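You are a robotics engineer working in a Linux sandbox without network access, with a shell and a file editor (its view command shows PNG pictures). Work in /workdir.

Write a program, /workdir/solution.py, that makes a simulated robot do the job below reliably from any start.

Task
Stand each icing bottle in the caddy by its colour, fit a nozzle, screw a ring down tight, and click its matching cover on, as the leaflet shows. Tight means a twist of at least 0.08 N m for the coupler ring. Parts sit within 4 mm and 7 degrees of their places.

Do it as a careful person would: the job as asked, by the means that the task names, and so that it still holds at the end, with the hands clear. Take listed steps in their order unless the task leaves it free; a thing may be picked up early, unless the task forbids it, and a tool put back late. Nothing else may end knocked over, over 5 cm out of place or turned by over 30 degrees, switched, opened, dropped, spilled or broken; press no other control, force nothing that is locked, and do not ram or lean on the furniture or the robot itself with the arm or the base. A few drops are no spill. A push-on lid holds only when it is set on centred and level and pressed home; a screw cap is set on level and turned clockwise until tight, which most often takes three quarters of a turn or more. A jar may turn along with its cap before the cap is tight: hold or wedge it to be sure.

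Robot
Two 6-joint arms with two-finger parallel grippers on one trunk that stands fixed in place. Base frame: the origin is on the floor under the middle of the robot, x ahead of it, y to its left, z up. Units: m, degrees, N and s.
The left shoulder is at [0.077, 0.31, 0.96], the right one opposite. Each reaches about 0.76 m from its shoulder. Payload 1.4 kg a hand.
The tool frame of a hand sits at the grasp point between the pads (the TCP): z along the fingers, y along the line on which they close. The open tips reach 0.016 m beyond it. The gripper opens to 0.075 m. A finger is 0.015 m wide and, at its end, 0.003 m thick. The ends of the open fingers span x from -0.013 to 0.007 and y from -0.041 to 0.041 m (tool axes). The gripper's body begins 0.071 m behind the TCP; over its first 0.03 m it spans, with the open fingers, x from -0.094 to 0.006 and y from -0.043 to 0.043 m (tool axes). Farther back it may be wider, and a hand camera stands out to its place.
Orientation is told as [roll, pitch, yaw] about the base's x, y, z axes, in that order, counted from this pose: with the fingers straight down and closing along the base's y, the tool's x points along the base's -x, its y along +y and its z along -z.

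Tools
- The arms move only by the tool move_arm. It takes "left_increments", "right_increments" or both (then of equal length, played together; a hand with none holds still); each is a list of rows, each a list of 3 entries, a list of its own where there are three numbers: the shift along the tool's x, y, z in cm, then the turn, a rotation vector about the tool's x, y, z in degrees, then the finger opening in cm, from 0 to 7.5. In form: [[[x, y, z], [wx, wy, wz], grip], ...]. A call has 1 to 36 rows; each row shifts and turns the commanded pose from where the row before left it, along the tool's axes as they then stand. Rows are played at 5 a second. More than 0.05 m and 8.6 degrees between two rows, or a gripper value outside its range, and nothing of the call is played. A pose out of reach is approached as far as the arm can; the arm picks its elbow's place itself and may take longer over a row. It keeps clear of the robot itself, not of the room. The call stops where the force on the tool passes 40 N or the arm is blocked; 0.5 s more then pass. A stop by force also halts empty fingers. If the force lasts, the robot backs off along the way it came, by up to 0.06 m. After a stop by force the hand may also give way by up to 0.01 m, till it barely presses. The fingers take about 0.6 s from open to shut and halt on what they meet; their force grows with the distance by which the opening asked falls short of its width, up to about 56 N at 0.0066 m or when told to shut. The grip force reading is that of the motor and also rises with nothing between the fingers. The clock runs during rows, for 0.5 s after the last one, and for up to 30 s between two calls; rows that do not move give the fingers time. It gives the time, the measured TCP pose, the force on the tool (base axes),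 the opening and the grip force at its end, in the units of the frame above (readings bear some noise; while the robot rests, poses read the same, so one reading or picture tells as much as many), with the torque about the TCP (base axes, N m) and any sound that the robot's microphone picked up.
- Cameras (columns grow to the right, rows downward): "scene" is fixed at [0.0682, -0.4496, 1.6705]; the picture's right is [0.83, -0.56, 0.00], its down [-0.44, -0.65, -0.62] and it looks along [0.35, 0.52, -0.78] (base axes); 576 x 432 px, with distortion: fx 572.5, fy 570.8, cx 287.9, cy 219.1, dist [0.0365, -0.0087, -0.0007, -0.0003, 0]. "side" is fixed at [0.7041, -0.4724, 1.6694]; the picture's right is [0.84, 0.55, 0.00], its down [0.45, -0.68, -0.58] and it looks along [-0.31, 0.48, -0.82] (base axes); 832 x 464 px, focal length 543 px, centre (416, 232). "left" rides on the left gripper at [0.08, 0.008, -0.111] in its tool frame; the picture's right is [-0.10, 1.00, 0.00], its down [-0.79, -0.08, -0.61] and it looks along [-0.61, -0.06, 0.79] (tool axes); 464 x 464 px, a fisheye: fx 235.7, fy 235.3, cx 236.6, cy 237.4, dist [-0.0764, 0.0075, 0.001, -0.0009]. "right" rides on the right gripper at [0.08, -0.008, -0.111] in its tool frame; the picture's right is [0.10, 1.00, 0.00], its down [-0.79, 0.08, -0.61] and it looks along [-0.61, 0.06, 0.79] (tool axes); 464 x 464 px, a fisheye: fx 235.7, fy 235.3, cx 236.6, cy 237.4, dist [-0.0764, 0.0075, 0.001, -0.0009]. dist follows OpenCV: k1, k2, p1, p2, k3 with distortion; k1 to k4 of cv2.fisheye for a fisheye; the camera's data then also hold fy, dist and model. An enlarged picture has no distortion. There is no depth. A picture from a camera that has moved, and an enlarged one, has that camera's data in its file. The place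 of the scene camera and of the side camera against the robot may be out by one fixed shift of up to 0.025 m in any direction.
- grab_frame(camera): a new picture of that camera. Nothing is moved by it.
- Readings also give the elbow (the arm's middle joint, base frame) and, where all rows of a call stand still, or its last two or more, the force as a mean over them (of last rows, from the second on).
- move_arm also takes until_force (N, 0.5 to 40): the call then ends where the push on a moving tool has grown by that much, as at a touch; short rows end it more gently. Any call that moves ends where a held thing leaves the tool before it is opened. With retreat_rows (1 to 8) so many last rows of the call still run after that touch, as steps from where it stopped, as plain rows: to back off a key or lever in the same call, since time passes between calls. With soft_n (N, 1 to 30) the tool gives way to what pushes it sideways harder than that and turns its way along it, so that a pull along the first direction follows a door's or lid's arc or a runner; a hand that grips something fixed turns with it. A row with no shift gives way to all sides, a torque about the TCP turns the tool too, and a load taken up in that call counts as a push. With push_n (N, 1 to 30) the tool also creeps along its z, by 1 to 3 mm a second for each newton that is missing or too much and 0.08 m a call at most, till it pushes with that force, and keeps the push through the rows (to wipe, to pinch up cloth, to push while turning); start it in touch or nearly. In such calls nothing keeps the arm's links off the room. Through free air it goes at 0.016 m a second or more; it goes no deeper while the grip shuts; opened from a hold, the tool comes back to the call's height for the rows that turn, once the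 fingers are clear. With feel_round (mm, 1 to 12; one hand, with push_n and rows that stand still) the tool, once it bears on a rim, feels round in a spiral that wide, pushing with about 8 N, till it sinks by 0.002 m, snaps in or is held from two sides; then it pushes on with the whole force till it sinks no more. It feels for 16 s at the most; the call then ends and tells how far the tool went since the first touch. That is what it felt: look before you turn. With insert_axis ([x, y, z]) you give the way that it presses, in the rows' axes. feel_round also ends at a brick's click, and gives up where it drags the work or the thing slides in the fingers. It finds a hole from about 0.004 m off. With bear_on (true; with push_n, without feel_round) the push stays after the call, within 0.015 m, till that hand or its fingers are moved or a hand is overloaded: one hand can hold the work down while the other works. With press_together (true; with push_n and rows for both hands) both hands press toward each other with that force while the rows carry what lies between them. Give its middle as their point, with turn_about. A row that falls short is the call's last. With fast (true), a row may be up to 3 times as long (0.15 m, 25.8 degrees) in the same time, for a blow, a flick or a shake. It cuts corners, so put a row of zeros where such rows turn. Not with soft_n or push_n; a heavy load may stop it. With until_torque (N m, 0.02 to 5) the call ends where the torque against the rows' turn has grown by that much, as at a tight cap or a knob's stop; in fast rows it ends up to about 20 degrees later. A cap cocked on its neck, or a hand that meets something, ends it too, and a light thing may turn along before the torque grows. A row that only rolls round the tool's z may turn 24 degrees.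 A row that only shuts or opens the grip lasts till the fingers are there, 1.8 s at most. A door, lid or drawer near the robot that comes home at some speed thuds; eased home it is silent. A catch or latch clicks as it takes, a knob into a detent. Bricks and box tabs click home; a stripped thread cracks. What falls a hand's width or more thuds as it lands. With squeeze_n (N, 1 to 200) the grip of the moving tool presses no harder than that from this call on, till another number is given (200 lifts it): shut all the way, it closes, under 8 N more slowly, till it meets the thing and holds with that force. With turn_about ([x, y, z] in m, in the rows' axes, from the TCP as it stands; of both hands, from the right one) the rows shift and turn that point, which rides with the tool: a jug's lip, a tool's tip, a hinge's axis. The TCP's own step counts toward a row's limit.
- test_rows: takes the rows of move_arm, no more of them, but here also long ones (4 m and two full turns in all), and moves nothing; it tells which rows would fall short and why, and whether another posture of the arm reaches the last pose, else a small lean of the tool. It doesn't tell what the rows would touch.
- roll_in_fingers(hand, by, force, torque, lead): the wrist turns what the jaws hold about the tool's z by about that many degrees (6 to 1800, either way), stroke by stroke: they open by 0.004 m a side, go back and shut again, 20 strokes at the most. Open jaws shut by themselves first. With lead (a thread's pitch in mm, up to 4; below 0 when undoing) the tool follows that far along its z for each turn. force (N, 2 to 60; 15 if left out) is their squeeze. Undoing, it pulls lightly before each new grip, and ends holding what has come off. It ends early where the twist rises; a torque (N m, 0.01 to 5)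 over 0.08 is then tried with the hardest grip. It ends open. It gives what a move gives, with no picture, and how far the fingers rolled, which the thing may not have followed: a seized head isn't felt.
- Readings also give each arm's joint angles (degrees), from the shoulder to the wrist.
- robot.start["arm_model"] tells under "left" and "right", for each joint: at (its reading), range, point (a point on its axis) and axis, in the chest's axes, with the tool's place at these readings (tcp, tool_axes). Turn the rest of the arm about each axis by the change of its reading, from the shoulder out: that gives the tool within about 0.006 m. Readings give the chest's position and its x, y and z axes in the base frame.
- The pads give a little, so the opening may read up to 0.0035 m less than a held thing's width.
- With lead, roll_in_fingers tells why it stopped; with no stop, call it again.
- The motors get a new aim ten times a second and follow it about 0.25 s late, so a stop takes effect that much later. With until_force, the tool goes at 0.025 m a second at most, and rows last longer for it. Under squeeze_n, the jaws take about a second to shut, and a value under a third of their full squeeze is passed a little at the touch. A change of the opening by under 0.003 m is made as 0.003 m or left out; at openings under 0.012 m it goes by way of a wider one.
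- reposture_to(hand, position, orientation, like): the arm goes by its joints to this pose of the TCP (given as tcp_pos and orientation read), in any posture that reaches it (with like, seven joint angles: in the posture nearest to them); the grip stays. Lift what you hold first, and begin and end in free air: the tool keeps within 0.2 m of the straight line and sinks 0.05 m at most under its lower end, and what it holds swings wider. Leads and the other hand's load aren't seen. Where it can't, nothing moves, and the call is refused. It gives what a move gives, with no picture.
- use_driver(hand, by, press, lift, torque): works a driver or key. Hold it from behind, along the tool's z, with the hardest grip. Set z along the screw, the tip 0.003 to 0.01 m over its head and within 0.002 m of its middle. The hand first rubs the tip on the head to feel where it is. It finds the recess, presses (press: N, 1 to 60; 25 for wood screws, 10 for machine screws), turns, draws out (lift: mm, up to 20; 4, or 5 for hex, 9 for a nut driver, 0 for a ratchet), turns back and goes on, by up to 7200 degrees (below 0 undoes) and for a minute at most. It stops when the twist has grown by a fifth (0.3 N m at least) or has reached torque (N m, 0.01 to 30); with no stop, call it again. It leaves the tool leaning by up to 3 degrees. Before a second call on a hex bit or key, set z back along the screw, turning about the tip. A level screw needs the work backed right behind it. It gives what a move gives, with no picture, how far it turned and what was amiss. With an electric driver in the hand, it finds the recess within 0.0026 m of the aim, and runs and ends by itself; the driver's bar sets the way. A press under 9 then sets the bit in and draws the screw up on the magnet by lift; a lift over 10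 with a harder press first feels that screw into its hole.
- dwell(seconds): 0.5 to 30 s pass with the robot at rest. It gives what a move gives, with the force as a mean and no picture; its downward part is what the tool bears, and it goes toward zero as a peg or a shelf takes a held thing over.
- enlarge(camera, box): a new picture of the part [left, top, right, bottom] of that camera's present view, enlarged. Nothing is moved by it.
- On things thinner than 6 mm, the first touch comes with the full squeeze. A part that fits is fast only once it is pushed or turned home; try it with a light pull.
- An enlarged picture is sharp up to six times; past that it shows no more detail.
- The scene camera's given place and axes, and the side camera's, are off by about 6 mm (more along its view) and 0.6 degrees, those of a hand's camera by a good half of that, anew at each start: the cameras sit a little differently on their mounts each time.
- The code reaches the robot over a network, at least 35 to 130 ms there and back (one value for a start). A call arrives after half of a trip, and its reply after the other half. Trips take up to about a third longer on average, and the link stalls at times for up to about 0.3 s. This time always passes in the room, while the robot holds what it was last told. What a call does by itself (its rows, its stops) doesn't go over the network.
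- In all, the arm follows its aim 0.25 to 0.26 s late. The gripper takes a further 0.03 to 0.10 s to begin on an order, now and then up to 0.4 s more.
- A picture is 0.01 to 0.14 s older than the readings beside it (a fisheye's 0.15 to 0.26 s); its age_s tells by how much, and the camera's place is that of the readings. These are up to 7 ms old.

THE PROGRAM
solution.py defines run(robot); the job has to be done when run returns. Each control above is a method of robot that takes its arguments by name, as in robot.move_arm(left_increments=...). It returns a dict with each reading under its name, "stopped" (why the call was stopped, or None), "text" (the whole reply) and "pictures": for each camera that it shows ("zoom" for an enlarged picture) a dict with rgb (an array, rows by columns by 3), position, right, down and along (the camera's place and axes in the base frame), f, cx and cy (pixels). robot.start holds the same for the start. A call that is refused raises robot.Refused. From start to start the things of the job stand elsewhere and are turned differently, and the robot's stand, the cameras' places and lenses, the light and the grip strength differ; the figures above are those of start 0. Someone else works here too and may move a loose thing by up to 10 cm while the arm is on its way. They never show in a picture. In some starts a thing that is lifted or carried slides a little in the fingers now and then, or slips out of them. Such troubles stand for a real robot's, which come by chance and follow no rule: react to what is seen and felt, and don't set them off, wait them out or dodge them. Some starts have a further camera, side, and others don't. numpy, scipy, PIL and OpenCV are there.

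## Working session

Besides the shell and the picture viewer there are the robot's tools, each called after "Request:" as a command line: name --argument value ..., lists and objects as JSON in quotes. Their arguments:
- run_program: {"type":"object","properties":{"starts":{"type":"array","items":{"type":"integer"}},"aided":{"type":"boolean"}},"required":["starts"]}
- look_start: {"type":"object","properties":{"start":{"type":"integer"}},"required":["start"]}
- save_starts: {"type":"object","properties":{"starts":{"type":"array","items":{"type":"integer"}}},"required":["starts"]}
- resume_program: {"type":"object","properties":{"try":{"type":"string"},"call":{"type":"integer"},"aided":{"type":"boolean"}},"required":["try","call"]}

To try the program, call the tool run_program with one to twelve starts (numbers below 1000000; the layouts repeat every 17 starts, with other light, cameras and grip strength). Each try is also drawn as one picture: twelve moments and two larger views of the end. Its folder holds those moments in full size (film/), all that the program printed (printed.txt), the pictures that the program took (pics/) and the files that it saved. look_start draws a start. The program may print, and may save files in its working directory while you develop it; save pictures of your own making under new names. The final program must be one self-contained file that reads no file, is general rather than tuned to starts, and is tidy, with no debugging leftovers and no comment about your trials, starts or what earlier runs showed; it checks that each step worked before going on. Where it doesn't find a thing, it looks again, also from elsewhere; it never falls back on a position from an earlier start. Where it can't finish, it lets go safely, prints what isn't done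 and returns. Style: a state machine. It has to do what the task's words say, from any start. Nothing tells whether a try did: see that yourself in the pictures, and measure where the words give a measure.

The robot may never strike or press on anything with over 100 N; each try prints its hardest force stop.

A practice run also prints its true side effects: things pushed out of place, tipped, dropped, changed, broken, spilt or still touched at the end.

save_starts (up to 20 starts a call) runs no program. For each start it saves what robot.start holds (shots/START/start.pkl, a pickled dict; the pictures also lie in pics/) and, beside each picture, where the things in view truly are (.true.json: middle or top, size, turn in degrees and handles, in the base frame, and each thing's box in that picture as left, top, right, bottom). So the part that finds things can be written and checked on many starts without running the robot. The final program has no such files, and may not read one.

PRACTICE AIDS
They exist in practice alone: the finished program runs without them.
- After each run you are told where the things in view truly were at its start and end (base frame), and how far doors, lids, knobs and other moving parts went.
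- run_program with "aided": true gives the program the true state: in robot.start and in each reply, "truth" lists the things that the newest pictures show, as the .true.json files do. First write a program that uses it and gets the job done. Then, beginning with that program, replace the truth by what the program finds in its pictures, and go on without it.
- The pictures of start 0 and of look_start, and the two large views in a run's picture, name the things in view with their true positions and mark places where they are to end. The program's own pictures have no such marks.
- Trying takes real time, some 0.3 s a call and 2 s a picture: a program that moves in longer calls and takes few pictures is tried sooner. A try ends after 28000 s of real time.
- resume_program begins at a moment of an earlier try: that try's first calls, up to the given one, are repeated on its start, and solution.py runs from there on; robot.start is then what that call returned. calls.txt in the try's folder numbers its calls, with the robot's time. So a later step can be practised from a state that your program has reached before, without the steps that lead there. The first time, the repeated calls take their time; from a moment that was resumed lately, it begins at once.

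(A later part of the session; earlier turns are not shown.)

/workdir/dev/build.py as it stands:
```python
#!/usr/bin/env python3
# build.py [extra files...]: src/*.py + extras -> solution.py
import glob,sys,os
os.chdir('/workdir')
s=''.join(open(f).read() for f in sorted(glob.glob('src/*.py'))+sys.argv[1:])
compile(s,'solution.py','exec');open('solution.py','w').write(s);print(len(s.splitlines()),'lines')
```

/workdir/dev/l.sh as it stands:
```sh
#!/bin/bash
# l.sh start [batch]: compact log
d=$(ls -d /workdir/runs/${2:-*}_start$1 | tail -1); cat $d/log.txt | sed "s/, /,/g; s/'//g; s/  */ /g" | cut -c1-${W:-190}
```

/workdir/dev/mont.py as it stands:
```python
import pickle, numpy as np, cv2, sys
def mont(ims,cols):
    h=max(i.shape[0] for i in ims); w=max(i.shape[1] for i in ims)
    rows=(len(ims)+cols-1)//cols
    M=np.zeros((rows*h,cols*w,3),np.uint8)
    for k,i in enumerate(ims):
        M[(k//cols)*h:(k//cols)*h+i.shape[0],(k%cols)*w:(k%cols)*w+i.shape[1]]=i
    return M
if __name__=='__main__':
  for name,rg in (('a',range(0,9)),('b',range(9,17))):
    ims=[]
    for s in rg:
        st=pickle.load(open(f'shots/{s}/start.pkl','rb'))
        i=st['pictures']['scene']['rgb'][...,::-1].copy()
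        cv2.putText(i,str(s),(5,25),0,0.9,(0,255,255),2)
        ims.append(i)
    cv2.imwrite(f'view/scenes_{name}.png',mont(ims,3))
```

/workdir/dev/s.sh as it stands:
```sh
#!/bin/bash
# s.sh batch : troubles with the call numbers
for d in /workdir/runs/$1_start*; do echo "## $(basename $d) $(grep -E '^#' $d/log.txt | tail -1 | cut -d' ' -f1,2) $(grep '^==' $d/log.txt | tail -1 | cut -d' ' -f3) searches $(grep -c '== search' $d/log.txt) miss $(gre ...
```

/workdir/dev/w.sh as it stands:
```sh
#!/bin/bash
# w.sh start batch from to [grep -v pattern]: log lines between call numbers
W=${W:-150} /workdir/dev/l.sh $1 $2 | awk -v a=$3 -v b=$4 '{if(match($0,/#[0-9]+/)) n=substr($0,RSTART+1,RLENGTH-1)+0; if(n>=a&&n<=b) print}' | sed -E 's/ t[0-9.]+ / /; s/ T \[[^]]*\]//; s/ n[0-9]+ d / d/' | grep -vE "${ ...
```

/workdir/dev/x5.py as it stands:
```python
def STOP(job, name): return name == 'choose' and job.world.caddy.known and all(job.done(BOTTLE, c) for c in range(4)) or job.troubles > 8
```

Request:
run_program --starts '[215,222]' --aided true

```text
start 215: the program ran to its end; ended at 274 s after 239 calls; force stops 0; side effects: none; picture: runs/031_start215/film.png
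truly, at the start (base frame, m): bottle caddy middle [0.513, 0.105, 0.754], turned -92.0 degrees; pink icing bottle middle [0.331, 0.487, 0.787], turned -109.0 degrees; piping nozzle middle [0.324, -0.091, 0.76], turned -90.0 degrees; yellow icing bottle middle [0.4, 0.165, 0.787], turned -131.0 degrees; piping nozzle middle [0.375, -0.092, 0.76], turned -90.0 degrees; green icing bottle middle [0.369, 0.282, 0.787], turned -179.0 degrees; piping nozzle middle [0.426, -0.092, 0.76], turned -90.0 degrees; blue icing bottle middle [0.503, 0.41, 0.787], turned -91.0 degrees; piping nozzle middle [0.477, -0.092, 0.76], turned -90.0 degrees; coupler ring middle [0.323, -0.141, 0.752], turned -90.0 degrees; pink nozzle cover middle [0.425, -0.192, 0.754], turned -90.0 degrees; coupler ring middle [0.374, -0.142, 0.752], turned -90.0 degrees; yellow nozzle cover middle [0.323, -0.191, 0.754], turned -90.0 degrees; coupler ring middle [0.425, -0.142, 0.752], turned -90.0 degrees; green nozzle cover middle [0.476, -0.192, 0.754], turned -90.0 degrees; coupler ring middle [0.476, -0.142, 0.752], turned -90.0 degrees
truly, at the end (base frame, m): bottle caddy middle [0.513, 0.105, 0.754], turned -92.0 degrees; pink icing bottle middle [0.517, 0.205, 0.795], turned -155.0 degrees; piping nozzle middle [0.324, -0.091, 0.76], turned -90.0 degrees; yellow icing bottle middle [0.513, 0.138, 0.795], turned -129.0 degrees; piping nozzle middle [0.375, -0.092, 0.76], turned -90.0 degrees; green icing bottle middle [0.513, 0.072, 0.795], turned 157.0 degrees; piping nozzle middle [0.426, -0.092, 0.76], turned -90.0 degrees; blue icing bottle middle [0.51, 0.007, 0.795], turned -122.0 degrees; piping nozzle middle [0.477, -0.092, 0.76], turned -90.0 degrees; coupler ring middle [0.323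, -0.141, 0.752], turned -90.0 degrees; pink nozzle cover middle [0.425, -0.192, 0.754], turned -90.0 degrees; coupler ring middle [0.374, -0.142, 0.752], turned -90.0 degrees; yellow nozzle cover middle [0.323, -0.191, 0.754], turned -90.0 degrees; coupler ring middle [0.425, -0.142, 0.752], turned -90.0 degrees; green nozzle cover middle [0.476, -0.192, 0.754], turned -90.0 degrees; coupler ring middle [0.476, -0.142, 0.752], turned -90.0 degrees

start 222: the program ran to its end; ended at 247 s after 213 calls; force stops 0; side effects: none; picture: runs/031_start222/film.png
truly, at the start (base frame, m): bottle caddy middle [0.421, 0.087, 0.754], turned -91.0 degrees; pink icing bottle middle [0.246, 0.415, 0.787], turned 135.0 degrees; piping nozzle middle [0.27, -0.102, 0.76], turned -102.0 degrees; yellow icing bottle middle [0.312, 0.24, 0.787], turned 68.0 degrees; piping nozzle middle [0.32, -0.113, 0.76], turned -102.0 degrees; green icing bottle middle [0.209, 0.348, 0.787], turned 68.0 degrees; piping nozzle middle [0.37, -0.123, 0.76], turned -102.0 degrees; blue icing bottle middle [0.379, 0.396, 0.787], turned -51.0 degrees; piping nozzle middle [0.42, -0.134, 0.76], turned -102.0 degrees; coupler ring middle [0.26, -0.151, 0.752], turned -102.0 degrees; pink nozzle cover middle [0.349, -0.221, 0.754], turned -102.0 degrees; coupler ring middle [0.309, -0.161, 0.752], turned -102.0 degrees; yellow nozzle cover middle [0.249, -0.199, 0.754], turned -102.0 degrees; coupler ring middle [0.359, -0.172, 0.752], turned -102.0 degrees; green nozzle cover middle [0.398, -0.232, 0.754], turned -102.0 degrees; coupler ring middle [0.409, -0.183, 0.752], turned -102.0 degrees
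truly, at the end (base frame, m): bottle caddy middle [0.421, 0.087, 0.754], turned -91.0 degrees; pink icing bottle middle [0.423, 0.187, 0.795], turned 83.0 degrees; piping nozzle middle [0.27, -0.102, 0.76], turned -102.0 degrees; yellow icing bottle middle [0.422, 0.121, 0.795], turned 55.0 degrees; piping nozzle middle [0.32, -0.113, 0.76], turned -102.0 degrees; green icing bottle middle [0.42, 0.055, 0.795], turned 47.0 degrees; piping nozzle middle [0.37, -0.123, 0.76], turned -102.0 degrees; blue icing bottle middle [0.419, -0.011, 0.795], turned -107.0 degrees; piping nozzle middle [0.42, -0.134, 0.76], turned -102.0 degrees; coupler ring middle [0.26, -0.151, 0.752], turned -102.0 degrees; pink nozzle cover middle [0.349, -0.221, 0.754], turned -102.0 degrees; coupler ring middle [0.309, -0.161, 0.752], turned -102.0 degrees; yellow nozzle cover middle [0.249, -0.199, 0.754], turned -102.0 degrees; coupler ring middle [0.359, -0.172, 0.752], turned -102.0 degrees; green nozzle cover middle [0.398, -0.232, 0.754], turned -102.0 degrees; coupler ring middle [0.409, -0.183, 0.752], turned -102.0 degrees
```

```bash
cd /workdir && cp keep/final_v1.py solution.py; dev/s.sh 031; grep -E "^==|PRINT|pink bottle" runs/031_start215/log.txt | cut -c1-150 | sed -n '/PRINT/,$p' | awk '/^==/||/PRINT/||/pink/' | grep -v "see.*own \[-9[0-9]" | head -90
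```

```text
## 031_start215 #236 t272.5 real328 searches 3 miss 0
## 031_start222 #210 t244.7 real304 searches 1 miss 0
```

```bash
cd /workdir && grep -E "^==|PRINT" runs/031_start215/log.txt | cut -c1-130 | head -14; cat runs/029_start215/printed.txt | head -5; python3 dev/build.py dev/debug.py dev/x6.py
```

```text
== survey real0 None   
== choose real22 None   
== search real22 None   
== choose real39 None   
== search real39 None   
== choose real60 None   
== search real60 None   
== choose real70 None   
== fetch real71 ('bottle', 'pink') pink bottle ('left', 'tilt', 16.0, 'yaw', 33.7, 2.39) 
== carry real95 ('bottle', 'pink') pink bottle  
== lower real106 ('bottle', 'pink') pink bottle ('left', 'tilt', 16.7, 'yaw', -12.2, 2.0) 
== release real126 ('bottle', 'pink') pink bottle  
== inspect real128 ('bottle', 'pink') pink bottle  
== choose real131 ('bottle', 'pink') pink bottle  
carry: the left arm stopped: stopped in row 7 (left hand): the held thing left the tool; the commanded pose is now the measured one
choose: there is no way to bring a bottle to its place
choose: there is no way to bring a bottle to its place
choose: there is no way to bring a bottle to its place
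choose: there is no way to bring a bottle to its place
2353 lines
```

Request:
run_program --starts '[106,108,110,112]' --aided true

```text
start 106: the program ran to its end; ended at 1738 s after 669 calls; force stops 0; side effects: none; picture: runs/032_start106/film.png
truly, at the start (base frame, m): bottle caddy middle [0.513, -0.008, 0.754], turned -85.0 degrees; pink icing bottle middle [0.509, 0.334, 0.787], turned 8.0 degrees; piping nozzle middle [0.321, -0.206, 0.76], turned -92.0 degrees; yellow icing bottle middle [0.514, 0.191, 0.787], turned 64.0 degrees; piping nozzle middle [0.372, -0.207, 0.76], turned -92.0 degrees; green icing bottle middle [0.383, 0.212, 0.787], turned 92.0 degrees; piping nozzle middle [0.423, -0.209, 0.76], turned -92.0 degrees; blue icing bottle middle [0.535, 0.258, 0.787], turned 146.0 degrees; piping nozzle middle [0.474, -0.21, 0.76], turned -92.0 degrees; coupler ring middle [0.319, -0.256, 0.752], turned -92.0 degrees; pink nozzle cover middle [0.42, -0.309, 0.754], turned -92.0 degrees; coupler ring middle [0.37, -0.257, 0.752], turned -92.0 degrees; yellow nozzle cover middle [0.318, -0.306, 0.754], turned -92.0 degrees; coupler ring middle [0.421, -0.259, 0.752], turned -92.0 degrees; green nozzle cover middle [0.471, -0.31, 0.754], turned -92.0 degrees; coupler ring middle [0.472, -0.26, 0.752], turned -92.0 degrees
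truly, at the end (base frame, m): bottle caddy middle [0.513, -0.008, 0.754], turned -85.0 degrees; pink icing bottle middle [0.46, 0.378, 0.787], turned 8.0 degrees; piping nozzle middle [0.321, -0.206, 0.76], turned -92.0 degrees; yellow icing bottle middle [0.511, 0.183, 0.787], turned 27.0 degrees; piping nozzle middle [0.313, 0.012, 0.747], turned 152.0 degrees; green icing bottle middle [0.383, 0.212, 0.787], turned 92.0 degrees; piping nozzle middle [0.423, -0.209, 0.76], turned -92.0 degrees; blue icing bottle middle [0.535, 0.258, 0.787], turned 146.0 degrees; piping nozzle middle [0.474, -0.21, 0.76], turned -92.0 degrees; coupler ring middle [0.319, -0.256, 0.752], turned -92.0 degrees; pink nozzle cover middle [0.418, -0.113, 0.75], turned 36.0 degrees; coupler ring middle [0.31, -0.038, 0.748], turned -140.0 degrees; yellow nozzle cover middle [0.331, 0.074, 0.75], turned -15.0 degrees; coupler ring middle [0.421, -0.259, 0.752], turned -92.0 degrees; green nozzle cover middle [0.471, -0.31, 0.754], turned -92.0 degrees; coupler ring middle [0.476, -0.252, 0.752], turned -44.0 degrees
Not done: bottle of the pink stack, bottle of the yellow stack, bottle of the green stack, bottle of the blue stack, nozzle of the pink stack, nozzle of the yellow stack, nozzle of the green stack, nozzle of the blue stack, ring of the pink stack, ring of the yellow stack, ring of the green stack, ring of the blue stack, cover of the pink stack, cover of the yellow stack, cover of the green stack, cover of the blue stack

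start 108: the program ran to its end; ended at 1301 s after 548 calls; force stops 0; side effects: none; picture: runs/032_start108/film.png
truly, at the start (base frame, m): bottle caddy middle [0.612, -0.049, 0.754], turned -85.0 degrees; pink icing bottle middle [0.445, 0.134, 0.787], turned -55.0 degrees; piping nozzle middle [0.413, -0.244, 0.76], turned -92.0 degrees; yellow icing bottle middle [0.515, 0.173, 0.787], turned 25.0 degrees; piping nozzle middle [0.464, -0.247, 0.76], turned -92.0 degrees; green icing bottle middle [0.419, -0.029, 0.787], turned -94.0 degrees; piping nozzle middle [0.515, -0.249, 0.76], turned -92.0 degrees; blue icing bottle middle [0.623, 0.228, 0.787], turned -109.0 degrees; piping nozzle middle [0.566, -0.251, 0.76], turned -92.0 degrees; coupler ring middle [0.411, -0.294, 0.752], turned -92.0 degrees; pink nozzle cover middle [0.511, -0.348, 0.754], turned -92.0 degrees; coupler ring middle [0.462, -0.296, 0.752], turned -92.0 degrees; yellow nozzle cover middle [0.409, -0.344, 0.754], turned -92.0 degrees; coupler ring middle [0.513, -0.299, 0.752], turned -92.0 degrees; green nozzle cover middle [0.562, -0.351, 0.754], turned -92.0 degrees; coupler ring middle [0.564, -0.301, 0.752], turned -92.0 degrees
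truly, at the end (base frame, m): bottle caddy middle [0.612, -0.049, 0.754], turned -85.0 degrees; pink icing bottle middle [0.381, 0.242, 0.759], turned -22.0 degrees; piping nozzle middle [0.45, -0.258, 0.751], turned -80.0 degrees; yellow icing bottle middle [0.411, 0.198, 0.787], turned 37.0 degrees; piping nozzle middle [0.5, -0.264, 0.751], turned -114.0 degrees; green icing bottle middle [0.419, -0.029, 0.787], turned -94.0 degrees; piping nozzle middle [0.515, -0.249, 0.76], turned -92.0 degrees; blue icing bottle middle [0.623, 0.228, 0.787], turned -109.0 degrees; piping nozzle middle [0.566, -0.251, 0.76], turned -92.0 degrees; coupler ring middle [0.424, -0.282, 0.752], turned -43.0 degrees; pink nozzle cover middle [0.392, 0.359, 0.75], turned -12.0 degrees; coupler ring middle [0.462, -0.296, 0.752], turned -92.0 degrees; yellow nozzle cover middle [0.434, -0.349, 0.753], turned -98.0 degrees; coupler ring middle [0.537, -0.311, 0.759], turned -101.0 degrees; green nozzle cover middle [0.562, -0.351, 0.754], turned -92.0 degrees; coupler ring middle [0.564, -0.301, 0.752], turned -92.0 degrees
Not done: bottle of the pink stack, bottle of the yellow stack, bottle of the green stack, bottle of the blue stack, nozzle of the pink stack, nozzle of the yellow stack, nozzle of the green stack, nozzle of the blue stack, ring of the pink stack, ring of the yellow stack, ring of the green stack, ring of the blue stack, cover of the pink stack, cover of the yellow stack, cover of the green stack, cover of the blue stack

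start 110: the program ran to its end; ended at 500 s after 324 calls; force stops 0; side effects: none; picture: runs/032_start110/film.png
truly, at the start (base frame, m): bottle caddy middle [0.454, 0.005, 0.754], turned -90.0 degrees; pink icing bottle middle [0.338, 0.211, 0.787], turned -108.0 degrees; piping nozzle middle [0.288, -0.241, 0.76], turned -89.0 degrees; yellow icing bottle middle [0.406, 0.226, 0.787], turned -37.0 degrees; piping nozzle middle [0.339, -0.24, 0.76], turned -89.0 degrees; green icing bottle middle [0.275, 0.015, 0.787], turned 5.0 degrees; piping nozzle middle [0.39, -0.239, 0.76], turned -89.0 degrees; blue icing bottle middle [0.485, 0.345, 0.787], turned 82.0 degrees; piping nozzle middle [0.441, -0.238, 0.76], turned -89.0 degrees; coupler ring middle [0.289, -0.291, 0.752], turned -89.0 degrees; pink nozzle cover middle [0.392, -0.339, 0.754], turned -89.0 degrees; coupler ring middle [0.34, -0.29, 0.752], turned -89.0 degrees; yellow nozzle cover middle [0.29, -0.341, 0.754], turned -89.0 degrees; coupler ring middle [0.391, -0.289, 0.752], turned -89.0 degrees; green nozzle cover middle [0.443, -0.338, 0.754], turned -89.0 degrees; coupler ring middle [0.442, -0.288, 0.752], turned -89.0 degrees
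truly, at the end (base frame, m): bottle caddy middle [0.454, 0.005, 0.754], turned -90.0 degrees; pink icing bottle middle [0.322, 0.091, 0.787], turned -89.0 degrees; piping nozzle middle [0.293, -0.242, 0.76], turned -97.0 degrees; yellow icing bottle middle [0.382, 0.331, 0.787], turned -58.0 degrees; piping nozzle middle [0.345, -0.239, 0.76], turned -89.0 degrees; green icing bottle middle [0.275, 0.015, 0.787], turned 5.0 degrees; piping nozzle middle [0.39, -0.239, 0.76], turned -89.0 degrees; blue icing bottle middle [0.485, 0.345, 0.787], turned 82.0 degrees; piping nozzle middle [0.441, -0.238, 0.76], turned -89.0 degrees; coupler ring middle [0.289, -0.291, 0.752], turned -89.0 degrees; pink nozzle cover middle [0.272, -0.1, 0.75], turned -78.0 degrees; coupler ring middle [0.34, -0.29, 0.752], turned -89.0 degrees; yellow nozzle cover middle [0.273, 0.38, 0.75], turned 55.0 degrees; coupler ring middle [0.401, -0.298, 0.752], turned -133.0 degrees; green nozzle cover middle [0.443, -0.338, 0.754], turned -89.0 degrees; coupler ring middle [0.453, -0.279, 0.752], turned -44.0 degrees
Not done: bottle of the pink stack, bottle of the yellow stack, bottle of the green stack, bottle of the blue stack, nozzle of the pink stack, nozzle of the yellow stack, nozzle of the green stack, nozzle of the blue stack, ring of the pink stack, ring of the yellow stack, ring of the green stack, ring of the blue stack, cover of the pink stack, cover of the yellow stack, cover of the green stack, cover of the blue stack

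start 112: the program ran to its end; ended at 1010 s after 648 calls; force stops 0; side effects: none; picture: runs/032_start112/film.png
truly, at the start (base frame, m): bottle caddy middle [0.538, 0.096, 0.754], turned -86.0 degrees; pink icing bottle middle [0.503, 0.374, 0.787], turned 27.0 degrees; piping nozzle middle [0.424, -0.115, 0.76], turned -94.0 degrees; yellow icing bottle middle [0.503, 0.294, 0.787], turned 175.0 degrees; piping nozzle middle [0.475, -0.118, 0.76], turned -94.0 degrees; green icing bottle middle [0.43, 0.369, 0.787], turned -98.0 degrees; piping nozzle middle [0.525, -0.121, 0.76], turned -94.0 degrees; blue icing bottle middle [0.517, 0.498, 0.787], turned -26.0 degrees; piping nozzle middle [0.576, -0.125, 0.76], turned -94.0 degrees; coupler ring middle [0.42, -0.164, 0.752], turned -94.0 degrees; pink nozzle cover middle [0.519, -0.221, 0.754], turned -94.0 degrees; coupler ring middle [0.471, -0.168, 0.752], turned -94.0 degrees; yellow nozzle cover middle [0.417, -0.214, 0.754], turned -94.0 degrees; coupler ring middle [0.522, -0.171, 0.752], turned -94.0 degrees; green nozzle cover middle [0.57, -0.224, 0.754], turned -94.0 degrees; coupler ring middle [0.573, -0.174, 0.752], turned -94.0 degrees
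truly, at the end (base frame, m): bottle caddy middle [0.538, 0.096, 0.754], turned -86.0 degrees; pink icing bottle middle [0.351, 0.213, 0.787], turned 1.0 degrees; piping nozzle middle [0.424, -0.115, 0.76], turned -94.0 degrees; yellow icing bottle middle [0.504, 0.289, 0.787], turned -178.0 degrees; piping nozzle middle [0.316, -0.213, 0.756], turned -47.0 degrees; green icing bottle middle [0.43, 0.369, 0.787], turned -98.0 degrees; piping nozzle middle [0.525, -0.121, 0.76], turned -94.0 degrees; blue icing bottle middle [0.517, 0.498, 0.787], turned -26.0 degrees; piping nozzle middle [0.576, -0.125, 0.76], turned -94.0 degrees; coupler ring middle [0.421, -0.165, 0.752], turned -95.0 degrees; pink nozzle cover middle [0.324, -0.101, 0.75], turned -106.0 degrees; coupler ring middle [0.471, -0.168, 0.752], turned -94.0 degrees; yellow nozzle cover middle [0.416, -0.134, 0.753], turned -77.0 degrees; coupler ring middle [0.534, -0.163, 0.752], turned -99.0 degrees; green nozzle cover middle [0.57, -0.224, 0.754], turned -94.0 degrees; coupler ring middle [0.573, -0.174, 0.752], turned -94.0 degrees
Not done: bottle of the pink stack, bottle of the yellow stack, bottle of the green stack, bottle of the blue stack, nozzle of the pink stack, nozzle of the yellow stack, nozzle of the green stack, nozzle of the blue stack, ring of the pink stack, ring of the yellow stack, ring of the green stack, ring of the blue stack, cover of the pink stack, cover of the yellow stack, cover of the green stack, cover of the blue stack
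```

```bash
cd /workdir && cp keep/final_v1.py solution.py; for s in 106 108 110 112; do echo "## $s"; awk '/^#/{n=$1} /^(DROP|T |RIGHT|PRINT|CRASH|== choose \[)/{print n,$0}' runs/032_start$s/log.txt | sed "s/'//g; s/\.[0-9]//g" | cut -c1-190 | grep -v "Not done" | awk '{k=$0; sub(/^#[0-9]+ /,"",k); if(k!=p) print; p=k}'; done
```

```text
## 106
#50 DROP pink cover [400, -80, 740] 61
#75 DROP yellow cover [300, 20, 740] 72
#100 DROP ring [471, -264, 762] 58
#126 T the right arm stopped: out of reach
#128 T things have moved round the nozzle
#157 DROP nozzle [300, -100, 740] 57
#182 DROP pink bottle [460, 380, 740] 112
#207 DROP yellow bottle [514, 188, 757] 106
#208 == choose [ring[371, -126]L180, pink cover[410, -71]L91] unfound [yellow bottle, nozzle, yellow cover]
#209 == choose [ring[371, -126]L180, pink cover[410, -72]L91] unfound [nozzle, yellow cover]
#238 == choose [nozzle[300, -44]L105, ring[371, -126]L180, pink cover[410, -72]L91] unfound []
#238 RIGHT nozzle (right, -60, -24, [80])
#243 PRINT fetch: the nozzle is not where it was
#246 == choose [ring[371, -126]L180, pink cover[410, -71]L91] unfound [nozzle]
#430 == choose [ring[371, -126]L180, pink cover[410, -71]L91] unfound []
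#430 RIGHT ring (left, -135, -96, [60])
#472 == choose [pink cover[410, -71]L91] unfound [ring]
#473 == choose [ring[298, 456]L89, pink cover[410, -71]L91] unfound []
#473 RIGHT ring (left, -45, -6, [80])
#511 == choose [pink cover[410, -71]L91] unfound [ring]
#531 == choose [pink cover[410, -71]L91] unfound []
#531 RIGHT pink cover (right, -50, -12, [80])
#545 PRINT fetch: the pink cover is not where it was
#550 == choose [pink cover[410, -71]L91] unfound []
#550 RIGHT pink cover (right, -50, -12, [80])
#562 PRINT fetch: the pink cover is not where it was
#567 == choose [pink cover[411, -72]L91] unfound []
#567 RIGHT pink cover (right, -50, -12, [80])
#579 PRINT fetch: the pink cover is not where it was
#584 == choose [pink cover[411, -71]L91] unfound []
#584 RIGHT pink cover (right, -50, -12, [80])
#622 == choose [ring[337, -125]L55] unfound [pink cover]
#623 == choose [pink cover[328, -112]L90] unfound []
#623 RIGHT pink cover (right, -67, -30, [80])
#664 == choose [ring[418, -111]L54] unfound [pink cover]
#665 == choose [] unfound []
## 108
#59 DROP pink cover [400, -140, 740] 73
#84 DROP yellow cover [416, -343, 764] 74
#109 DROP ring [418, -293, 763] 72
#136 DROP ring [518, -298, 763] 59
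#162 DROP nozzle [472, -245, 764] 69
#191 DROP nozzle [419, -242, 765] 47
#216 DROP pink bottle [460, 340, 740] 107
#240 DROP yellow bottle [400, 200, 740] 96
#241 == choose [nozzle[506, -262]L105, ring[543, -309]L90, pink cover[458, -157]L179, yellow cover[439, -347]L91] unfound [pink bottle, yellow bottle, nozzle]
#245 == choose [pink bottle[398, 346]L90, nozzle[506, -262]L105, ring[543, -309]L90, pink cover[458, -157]L179, yellow cover[439, -347]L91] unfound [nozzle]
#388 == choose [pink bottle[398, 347]L90, nozzle[506, -262]L105, ring[543, -310]L89, pink cover[458, -157]L179, yellow cover[439, -348]L91] unfound []
#388 RIGHT pink bottle (left, -89, -90, [80])
#428 == choose [nozzle[506, -262]L105, ring[543, -310]L89, pink cover[458, -157]L179, yellow cover[439, -348]L91] unfound [pink bottle]
#429 == choose [pink bottle[401, 471]L91, nozzle[506, -262]L105, ring[543, -309]L89, pink cover[458, -157]L179, yellow cover[439, -348]L91] unfound []
#429 RIGHT pink bottle (left, -60, -12, [80])
#462 == choose [nozzle[506, -262]L105, ring[543, -309]L89, pink cover[458, -157]L179, yellow cover[439, -348]L91] unfound [pink bottle]
#463 == choose [pink bottle[373, 211]L90, nozzle[506, -262]L105, ring[543, -309]L89, pink cover[458, -157]L179, yellow cover[439, -348]L91] unfound []
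#463 RIGHT pink bottle None
#463 RIGHT nozzle None
#463 RIGHT ring None
#463 RIGHT pink cover (left, -139, -102, [80])
#503 == choose [pink bottle[373, 211]L91, nozzle[506, -262]L105, ring[543, -309]L89, yellow cover[439, -347]L91] unfound [pink cover]
#504 == choose [pink bottle[374, 211]L91, nozzle[506, -262]L105, ring[543, -309]L89, pink cover[398, 413]L90, yellow cover[439, -347]L91] unfound []
#504 RIGHT pink bottle None
#504 RIGHT nozzle None
#504 RIGHT ring None
#504 RIGHT pink cover (left, -46, -6, [80])
#545 == choose [pink bottle[374, 210]L90, nozzle[506, -263]L105, ring[543, -311]L89, yellow cover[439, -349]L91] unfound []
#545 RIGHT pink bottle None
#545 RIGHT nozzle None
#545 RIGHT ring None
#545 RIGHT yellow cover None
## 110
#39 DROP pink cover [320, -160, 740] 59
#64 DROP yellow cover [360, -20, 740] 52
#89 DROP ring [453, -287, 762] 61
#114 DROP ring [401, -289, 763] 72
#141 DROP nozzle [297, -242, 764] 61
#168 DROP nozzle [348, -240, 764] 65
#193 DROP pink bottle [320, 80, 740] 116
#217 DROP yellow bottle [380, 340, 740] 108
#218 == choose [] unfound [yellow bottle, nozzle, pink cover, yellow cover]
#219 == choose [] unfound [nozzle, pink cover, yellow cover]
#223 == choose [] unfound [pink cover, yellow cover]
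#227 == choose [pink cover[353, -65]L90] unfound [yellow cover]
#231 == choose [pink cover[352, -66]L89, yellow cover[398, 39]L89] unfound []
#231 RIGHT pink cover (right, -44, -6, [-80])
#257 PRINT carry: things have moved where the pink cover is to go
#278 == choose [yellow cover[398, 40]L90] unfound []
#278 RIGHT yellow cover (left, -46, -6, [80])
#319 == choose [] unfound [yellow cover]
#320 == choose [] unfound []
## 112
#261 DROP pink cover [340, -20, 740] 75
#286 DROP yellow cover [340, -120, 740] 73
#288 T the ring is not where it was
#315 DROP ring [534, -171, 764] 60
#342 DROP nozzle [320, -240, 740] 51
#344 T the nozzle is not where it was
#371 DROP pink bottle [340, 220, 740] 116
#395 DROP yellow bottle [512, 295, 758] 99
#396 == choose [yellow cover[427, -135]L91] unfound [pink bottle, yellow bottle, nozzle, pink cover]
#397 == choose [yellow cover[427, -135]L91] unfound [yellow bottle, nozzle, pink cover]
#400 == choose [yellow cover[427, -135]L91] unfound [nozzle, pink cover]
#408 == choose [yellow cover[427, -136]L91] unfound [pink cover]
#412 == choose [pink cover[388, 83]L90, yellow cover[427, -136]L91] unfound []
#412 RIGHT pink cover (right, -46, -6, [60])
#453 == choose [yellow cover[427, -136]L91] unfound [pink cover]
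#454 == choose [pink cover[340, -118]L178, yellow cover[427, -136]L91] unfound []
#454 RIGHT pink cover (left, -138, -102, [-80])
#500 == choose [yellow cover[427, -136]L91] unfound [pink cover]
#505 == choose [pink cover[380, 105]L90, yellow cover[427, -136]L91] unfound []
#505 RIGHT pink cover (right, -46, -6, [80])
#548 == choose [yellow cover[427, -136]L91] unfound [pink cover]
#549 == choose [pink cover[360, -159]L178, yellow cover[427, -136]L91] unfound []
#549 RIGHT pink cover (left, -138, -102, [80])
#592 == choose [yellow cover[427, -136]L91] unfound [pink cover]
#597 == choose [pink cover[374, 98]L90, yellow cover[427, -136]L91] unfound []
#597 RIGHT pink cover (right, -46, -6, [80])
#624 PRINT carry: things have moved where the pink cover is to go
#645 == choose [yellow cover[428, -135]L91] unfound []
#645 RIGHT yellow cover None
```

```bash
cd /workdir && W=190 dev/w.sh 108 032 429 463 "caddy|cover|ring|nozzle|(green|blue|yellow) bottle" | head -60; ls runs/032_start108/dbg | awk -F. '$1>=429 && $1<=464' | tr '\n' ' '; cat dev/m.py
```

```text
#429 l n16 [319.0,438.0,921.8] F [3.2,1.2,1.9] o 74.9 0.1 lag [-1.4,0.0,-0.2]
 seel#431 pink bottle q0.96 sh1.00 d[-2.0,-1.1,2.6] 1.0 own [415.8,426.9,759.1] lean 90.6 
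RIGHT pink bottle (left,-60.6,-12.0,[80.0])
== fetch real1594 (bottle,pink) pink bottle (left,tilt,-60.6,yaw,-72.5,0.58) (SPOT,[400.0,280.0,740.0])
#432 l n15 [391.9,503.2,912.9] F [-4.8,-4.6,-1.2] o 53.6 0.1 lag [-0.2,-0.2,0.8]
 seel#434 pink bottle q0.68/0.68 sh1.00 d[-1.1,0.7,4.9] 0.8 own [415.1,426.6,760.1] lean 90.5 
#435 l n7 [392.5,502.4,811.0] F [-3.7,-2.7,1.4] o 53.6 0.1 lag [1.4,-0.6,-0.0]
 seel#437 pink bottle q0.70/0.71 sh1.00 d[0.4,-0.6,1.5] 0.9 own [416.0,427.0,759.7] lean 90.8 
#438 l n2 [391.6,500.7,804.7] F [1.6,3.5,0.2] o 53.6 0.0 lag [-0.7,1.3,0.9]
#439 l n2 [392.6,495.7,798.2] F [-0.4,0.3,1.1] o 53.6 0.1 lag [-1.0,0.0,1.1]
#440 l n2 [394.9,492.4,790.5] F [0.3,0.8,1.6] o 53.6 0.1 lag [0.1,0.5,0.2]
#441 l n2 [396.0,488.2,783.8] F [0.3,1.6,1.5] o 53.6 0.0 lag [-0.1,0.0,0.2]
#442 l n2 [398.0,485.0,777.0] F [-1.2,0.8,2.1] o 53.6 0.1 lag [0.7,0.6,0.1]
#443 l n2 [397.7,481.4,770.0] F [-1.2,0.3,2.2] o 53.6 0.0 lag [-0.8,0.7,-0.1]
#444 l n2 [400.2,476.0,762.6] F [-0.6,-0.5,1.6] o 53.6 0.1 lag [0.4,-0.9,-0.8]
 seel#446 pink bottle q0.74/0.73 sh1.00 d[0.9,-1.6,-0.8] 0.5 own [416.1,427.1,759.7] lean 90.7 
#447 l n1 [401.0,474.2,761.3] F [-4.0,-2.2,1.1] o 53.6 0.0 lag [0.7,-1.7,-0.1]
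#448 l n1 [401.7,474.7,759.7] F [-0.1,1.3,2.5] o 53.6 0.1 lag [0.9,0.1,0.5]
#449 l n2 {squeeze_n: 15} [401.3,474.7,759.2] F [-0.6,0.1,2.5] o 36.5 12.3 lag [0.0,0.1,-0.3]
#450 l n4 [401.0,474.6,776.5] F [0.1,0.2,-3.3] o 36.5 12.7 lag [-0.3,-0.1,-4.7]
 seel#452 pink bottle* q0.71/0.57/0.72 sh0.73 d[2.9,-6.7,-3.4] 1.1 own [-45.1,1.2,37.5] lean 91.0 
== carry real1614 (bottle,pink) pink bottle (SPOT,[400.0,280.0,740.0])
#453 l n33 [399.6,271.8,909.6] F [3.3,1.8,-1.5] o 36.5 12.6 lag [1.3,1.9,-2.7]
 seel#455 pink bottle* q0.43/0.62/0.65 sh0.71 d[-0.4,-0.4,-3.6] 1.3 own [-45.1,1.2,37.5] lean 14.0 HIDDEN
== set_down real1623 (bottle,pink) pink bottle (SPOT,[400.0,280.0,740.0])
#456 l n8 [399.5,266.5,825.2] F [-4.0,-1.6,4.9] o 36.5 13.0 lag [1.9,-3.3,7.0]
 seel#458 pink bottle* q0.47/0.61/0.62 sh0.72 d[0.7,0.8,-2.3] 2.1 own [-45.1,1.1,37.6] lean 10.5 MISSING
#459 l n2 [399.7,265.9,824.5] F [-0.3,-0.9,5.4] o 36.5 13.2 lag [2.0,-3.9,9.3]
#460 l n2 [397.6,268.4,825.5] F [4.9,2.2,-2.1] o 36.5 12.6 lag [-0.2,-1.6,0.9]
== release real1630 (bottle,pink) pink bottle (SPOT,[400.0,280.0,740.0])
#461 l n2 [397.6,268.4,825.4] F [0.6,-0.1,-0.5] o 53.6 0.0 lag [-0.2,-1.6,0.8]
#462 l n6 [407.5,313.5,833.4] F [-4.2,-3.1,1.9] o 53.6 0.0 lag [-0.1,-0.6,-0.3]
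== search real1633 None 
#463 l n20 [309.1,284.4,921.1] F [3.8,0.2,1.6] o 74.9 0.1 lag [-0.6,-1.0,-0.7]
0431.jpg 0434.jpg 0437.jpg 0446.jpg 0452.jpg 0455.jpg 0458.jpg #!/usr/bin/env python3
# m.py cols scale files...  -> view/m.png
import os,sys
sys.argv=sys.argv[:3]+[f for f in sys.argv[3:] if os.path.exists(f)]
import sys,cv2,os
sys.path.insert(0,os.path.dirname(__file__))
from mont import mont
cols=int(sys.argv[1]);sc=float(sys.argv[2]);ims=[]
for f in sys.argv[3:]:
    i=cv2.imread(f)
    if sc!=1: i=cv2.resize(i,None,fx=sc,fy=sc,interpolation=cv2.INTER_AREA if sc<1 else cv2.INTER_CUBIC)
    if os.environ.get('G'): i=(255*(i/255.)**float(os.environ['G'])).astype('uint8')
    cv2.putText(i,os.path.basename(f)[:-4],(3,14),0,0.5,(0,255,255),1);ims.append(i)
cv2.imwrite('/workdir/view/m.png',mont(ims,cols))
```

```bash
cd /workdir && d=runs/032_start108/dbg; python3 dev/m.py 4 0.8 $d/0431.jpg $d/0434.jpg $d/0437.jpg $d/0446.jpg $d/0452.jpg $d/0455.jpg $d/0458.jpg $d/0465.jpg
```

```text
(no output)
```

View /workdir/view/m.png

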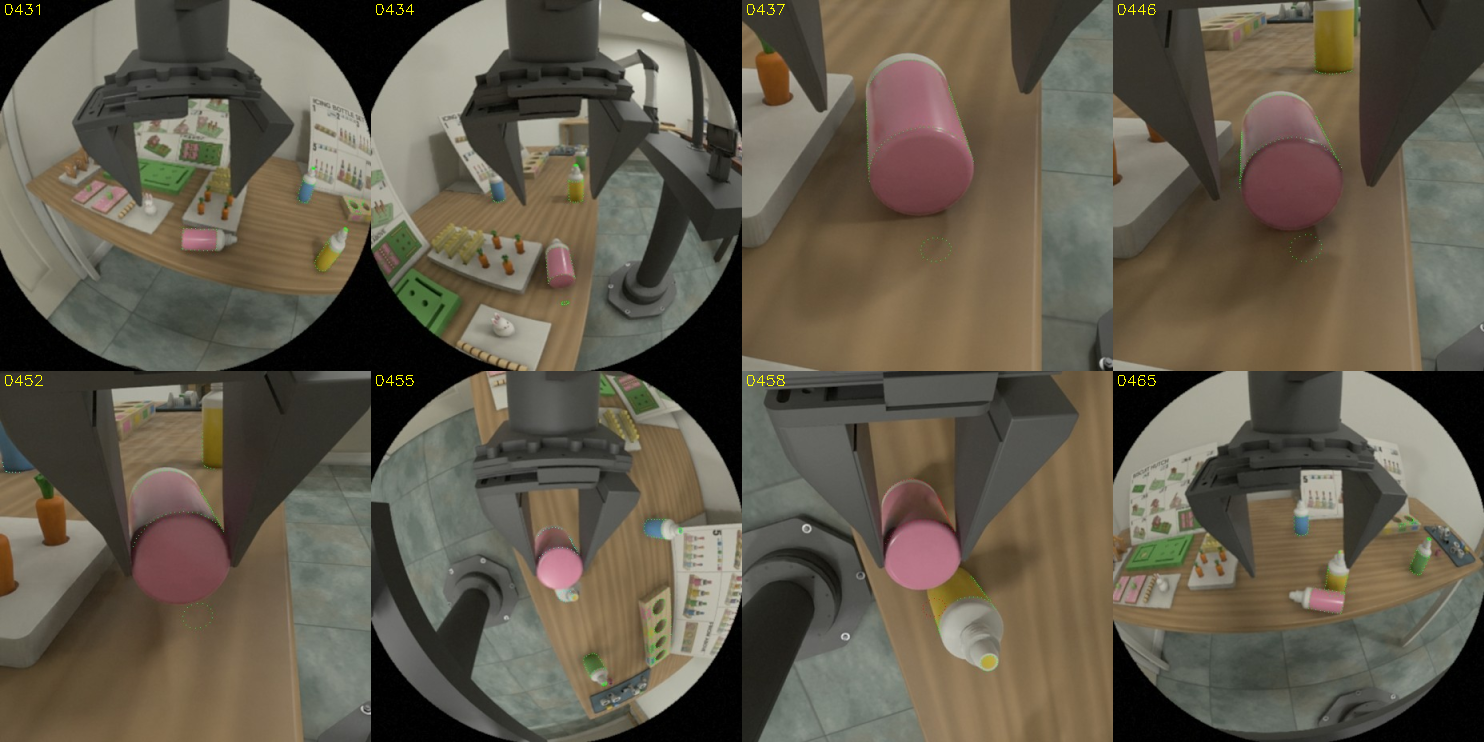

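```bash
cd /workdir && ls && cmp solution.py keep/final_v1.py; wc -l src/*.py solution.py
```

```text
dev
keep
log.txt
pics
runs
shots
solution.py
src
src_old_ctx1
start0
view
   205 src/a_base.py
   554 src/b_vision.py
   161 src/c_filter.py
   188 src/d_arm.py
   262 src/e_world.py
   277 src/f_plan.py
   550 src/g_job.py
  2078 solution.py
  4275 total
```

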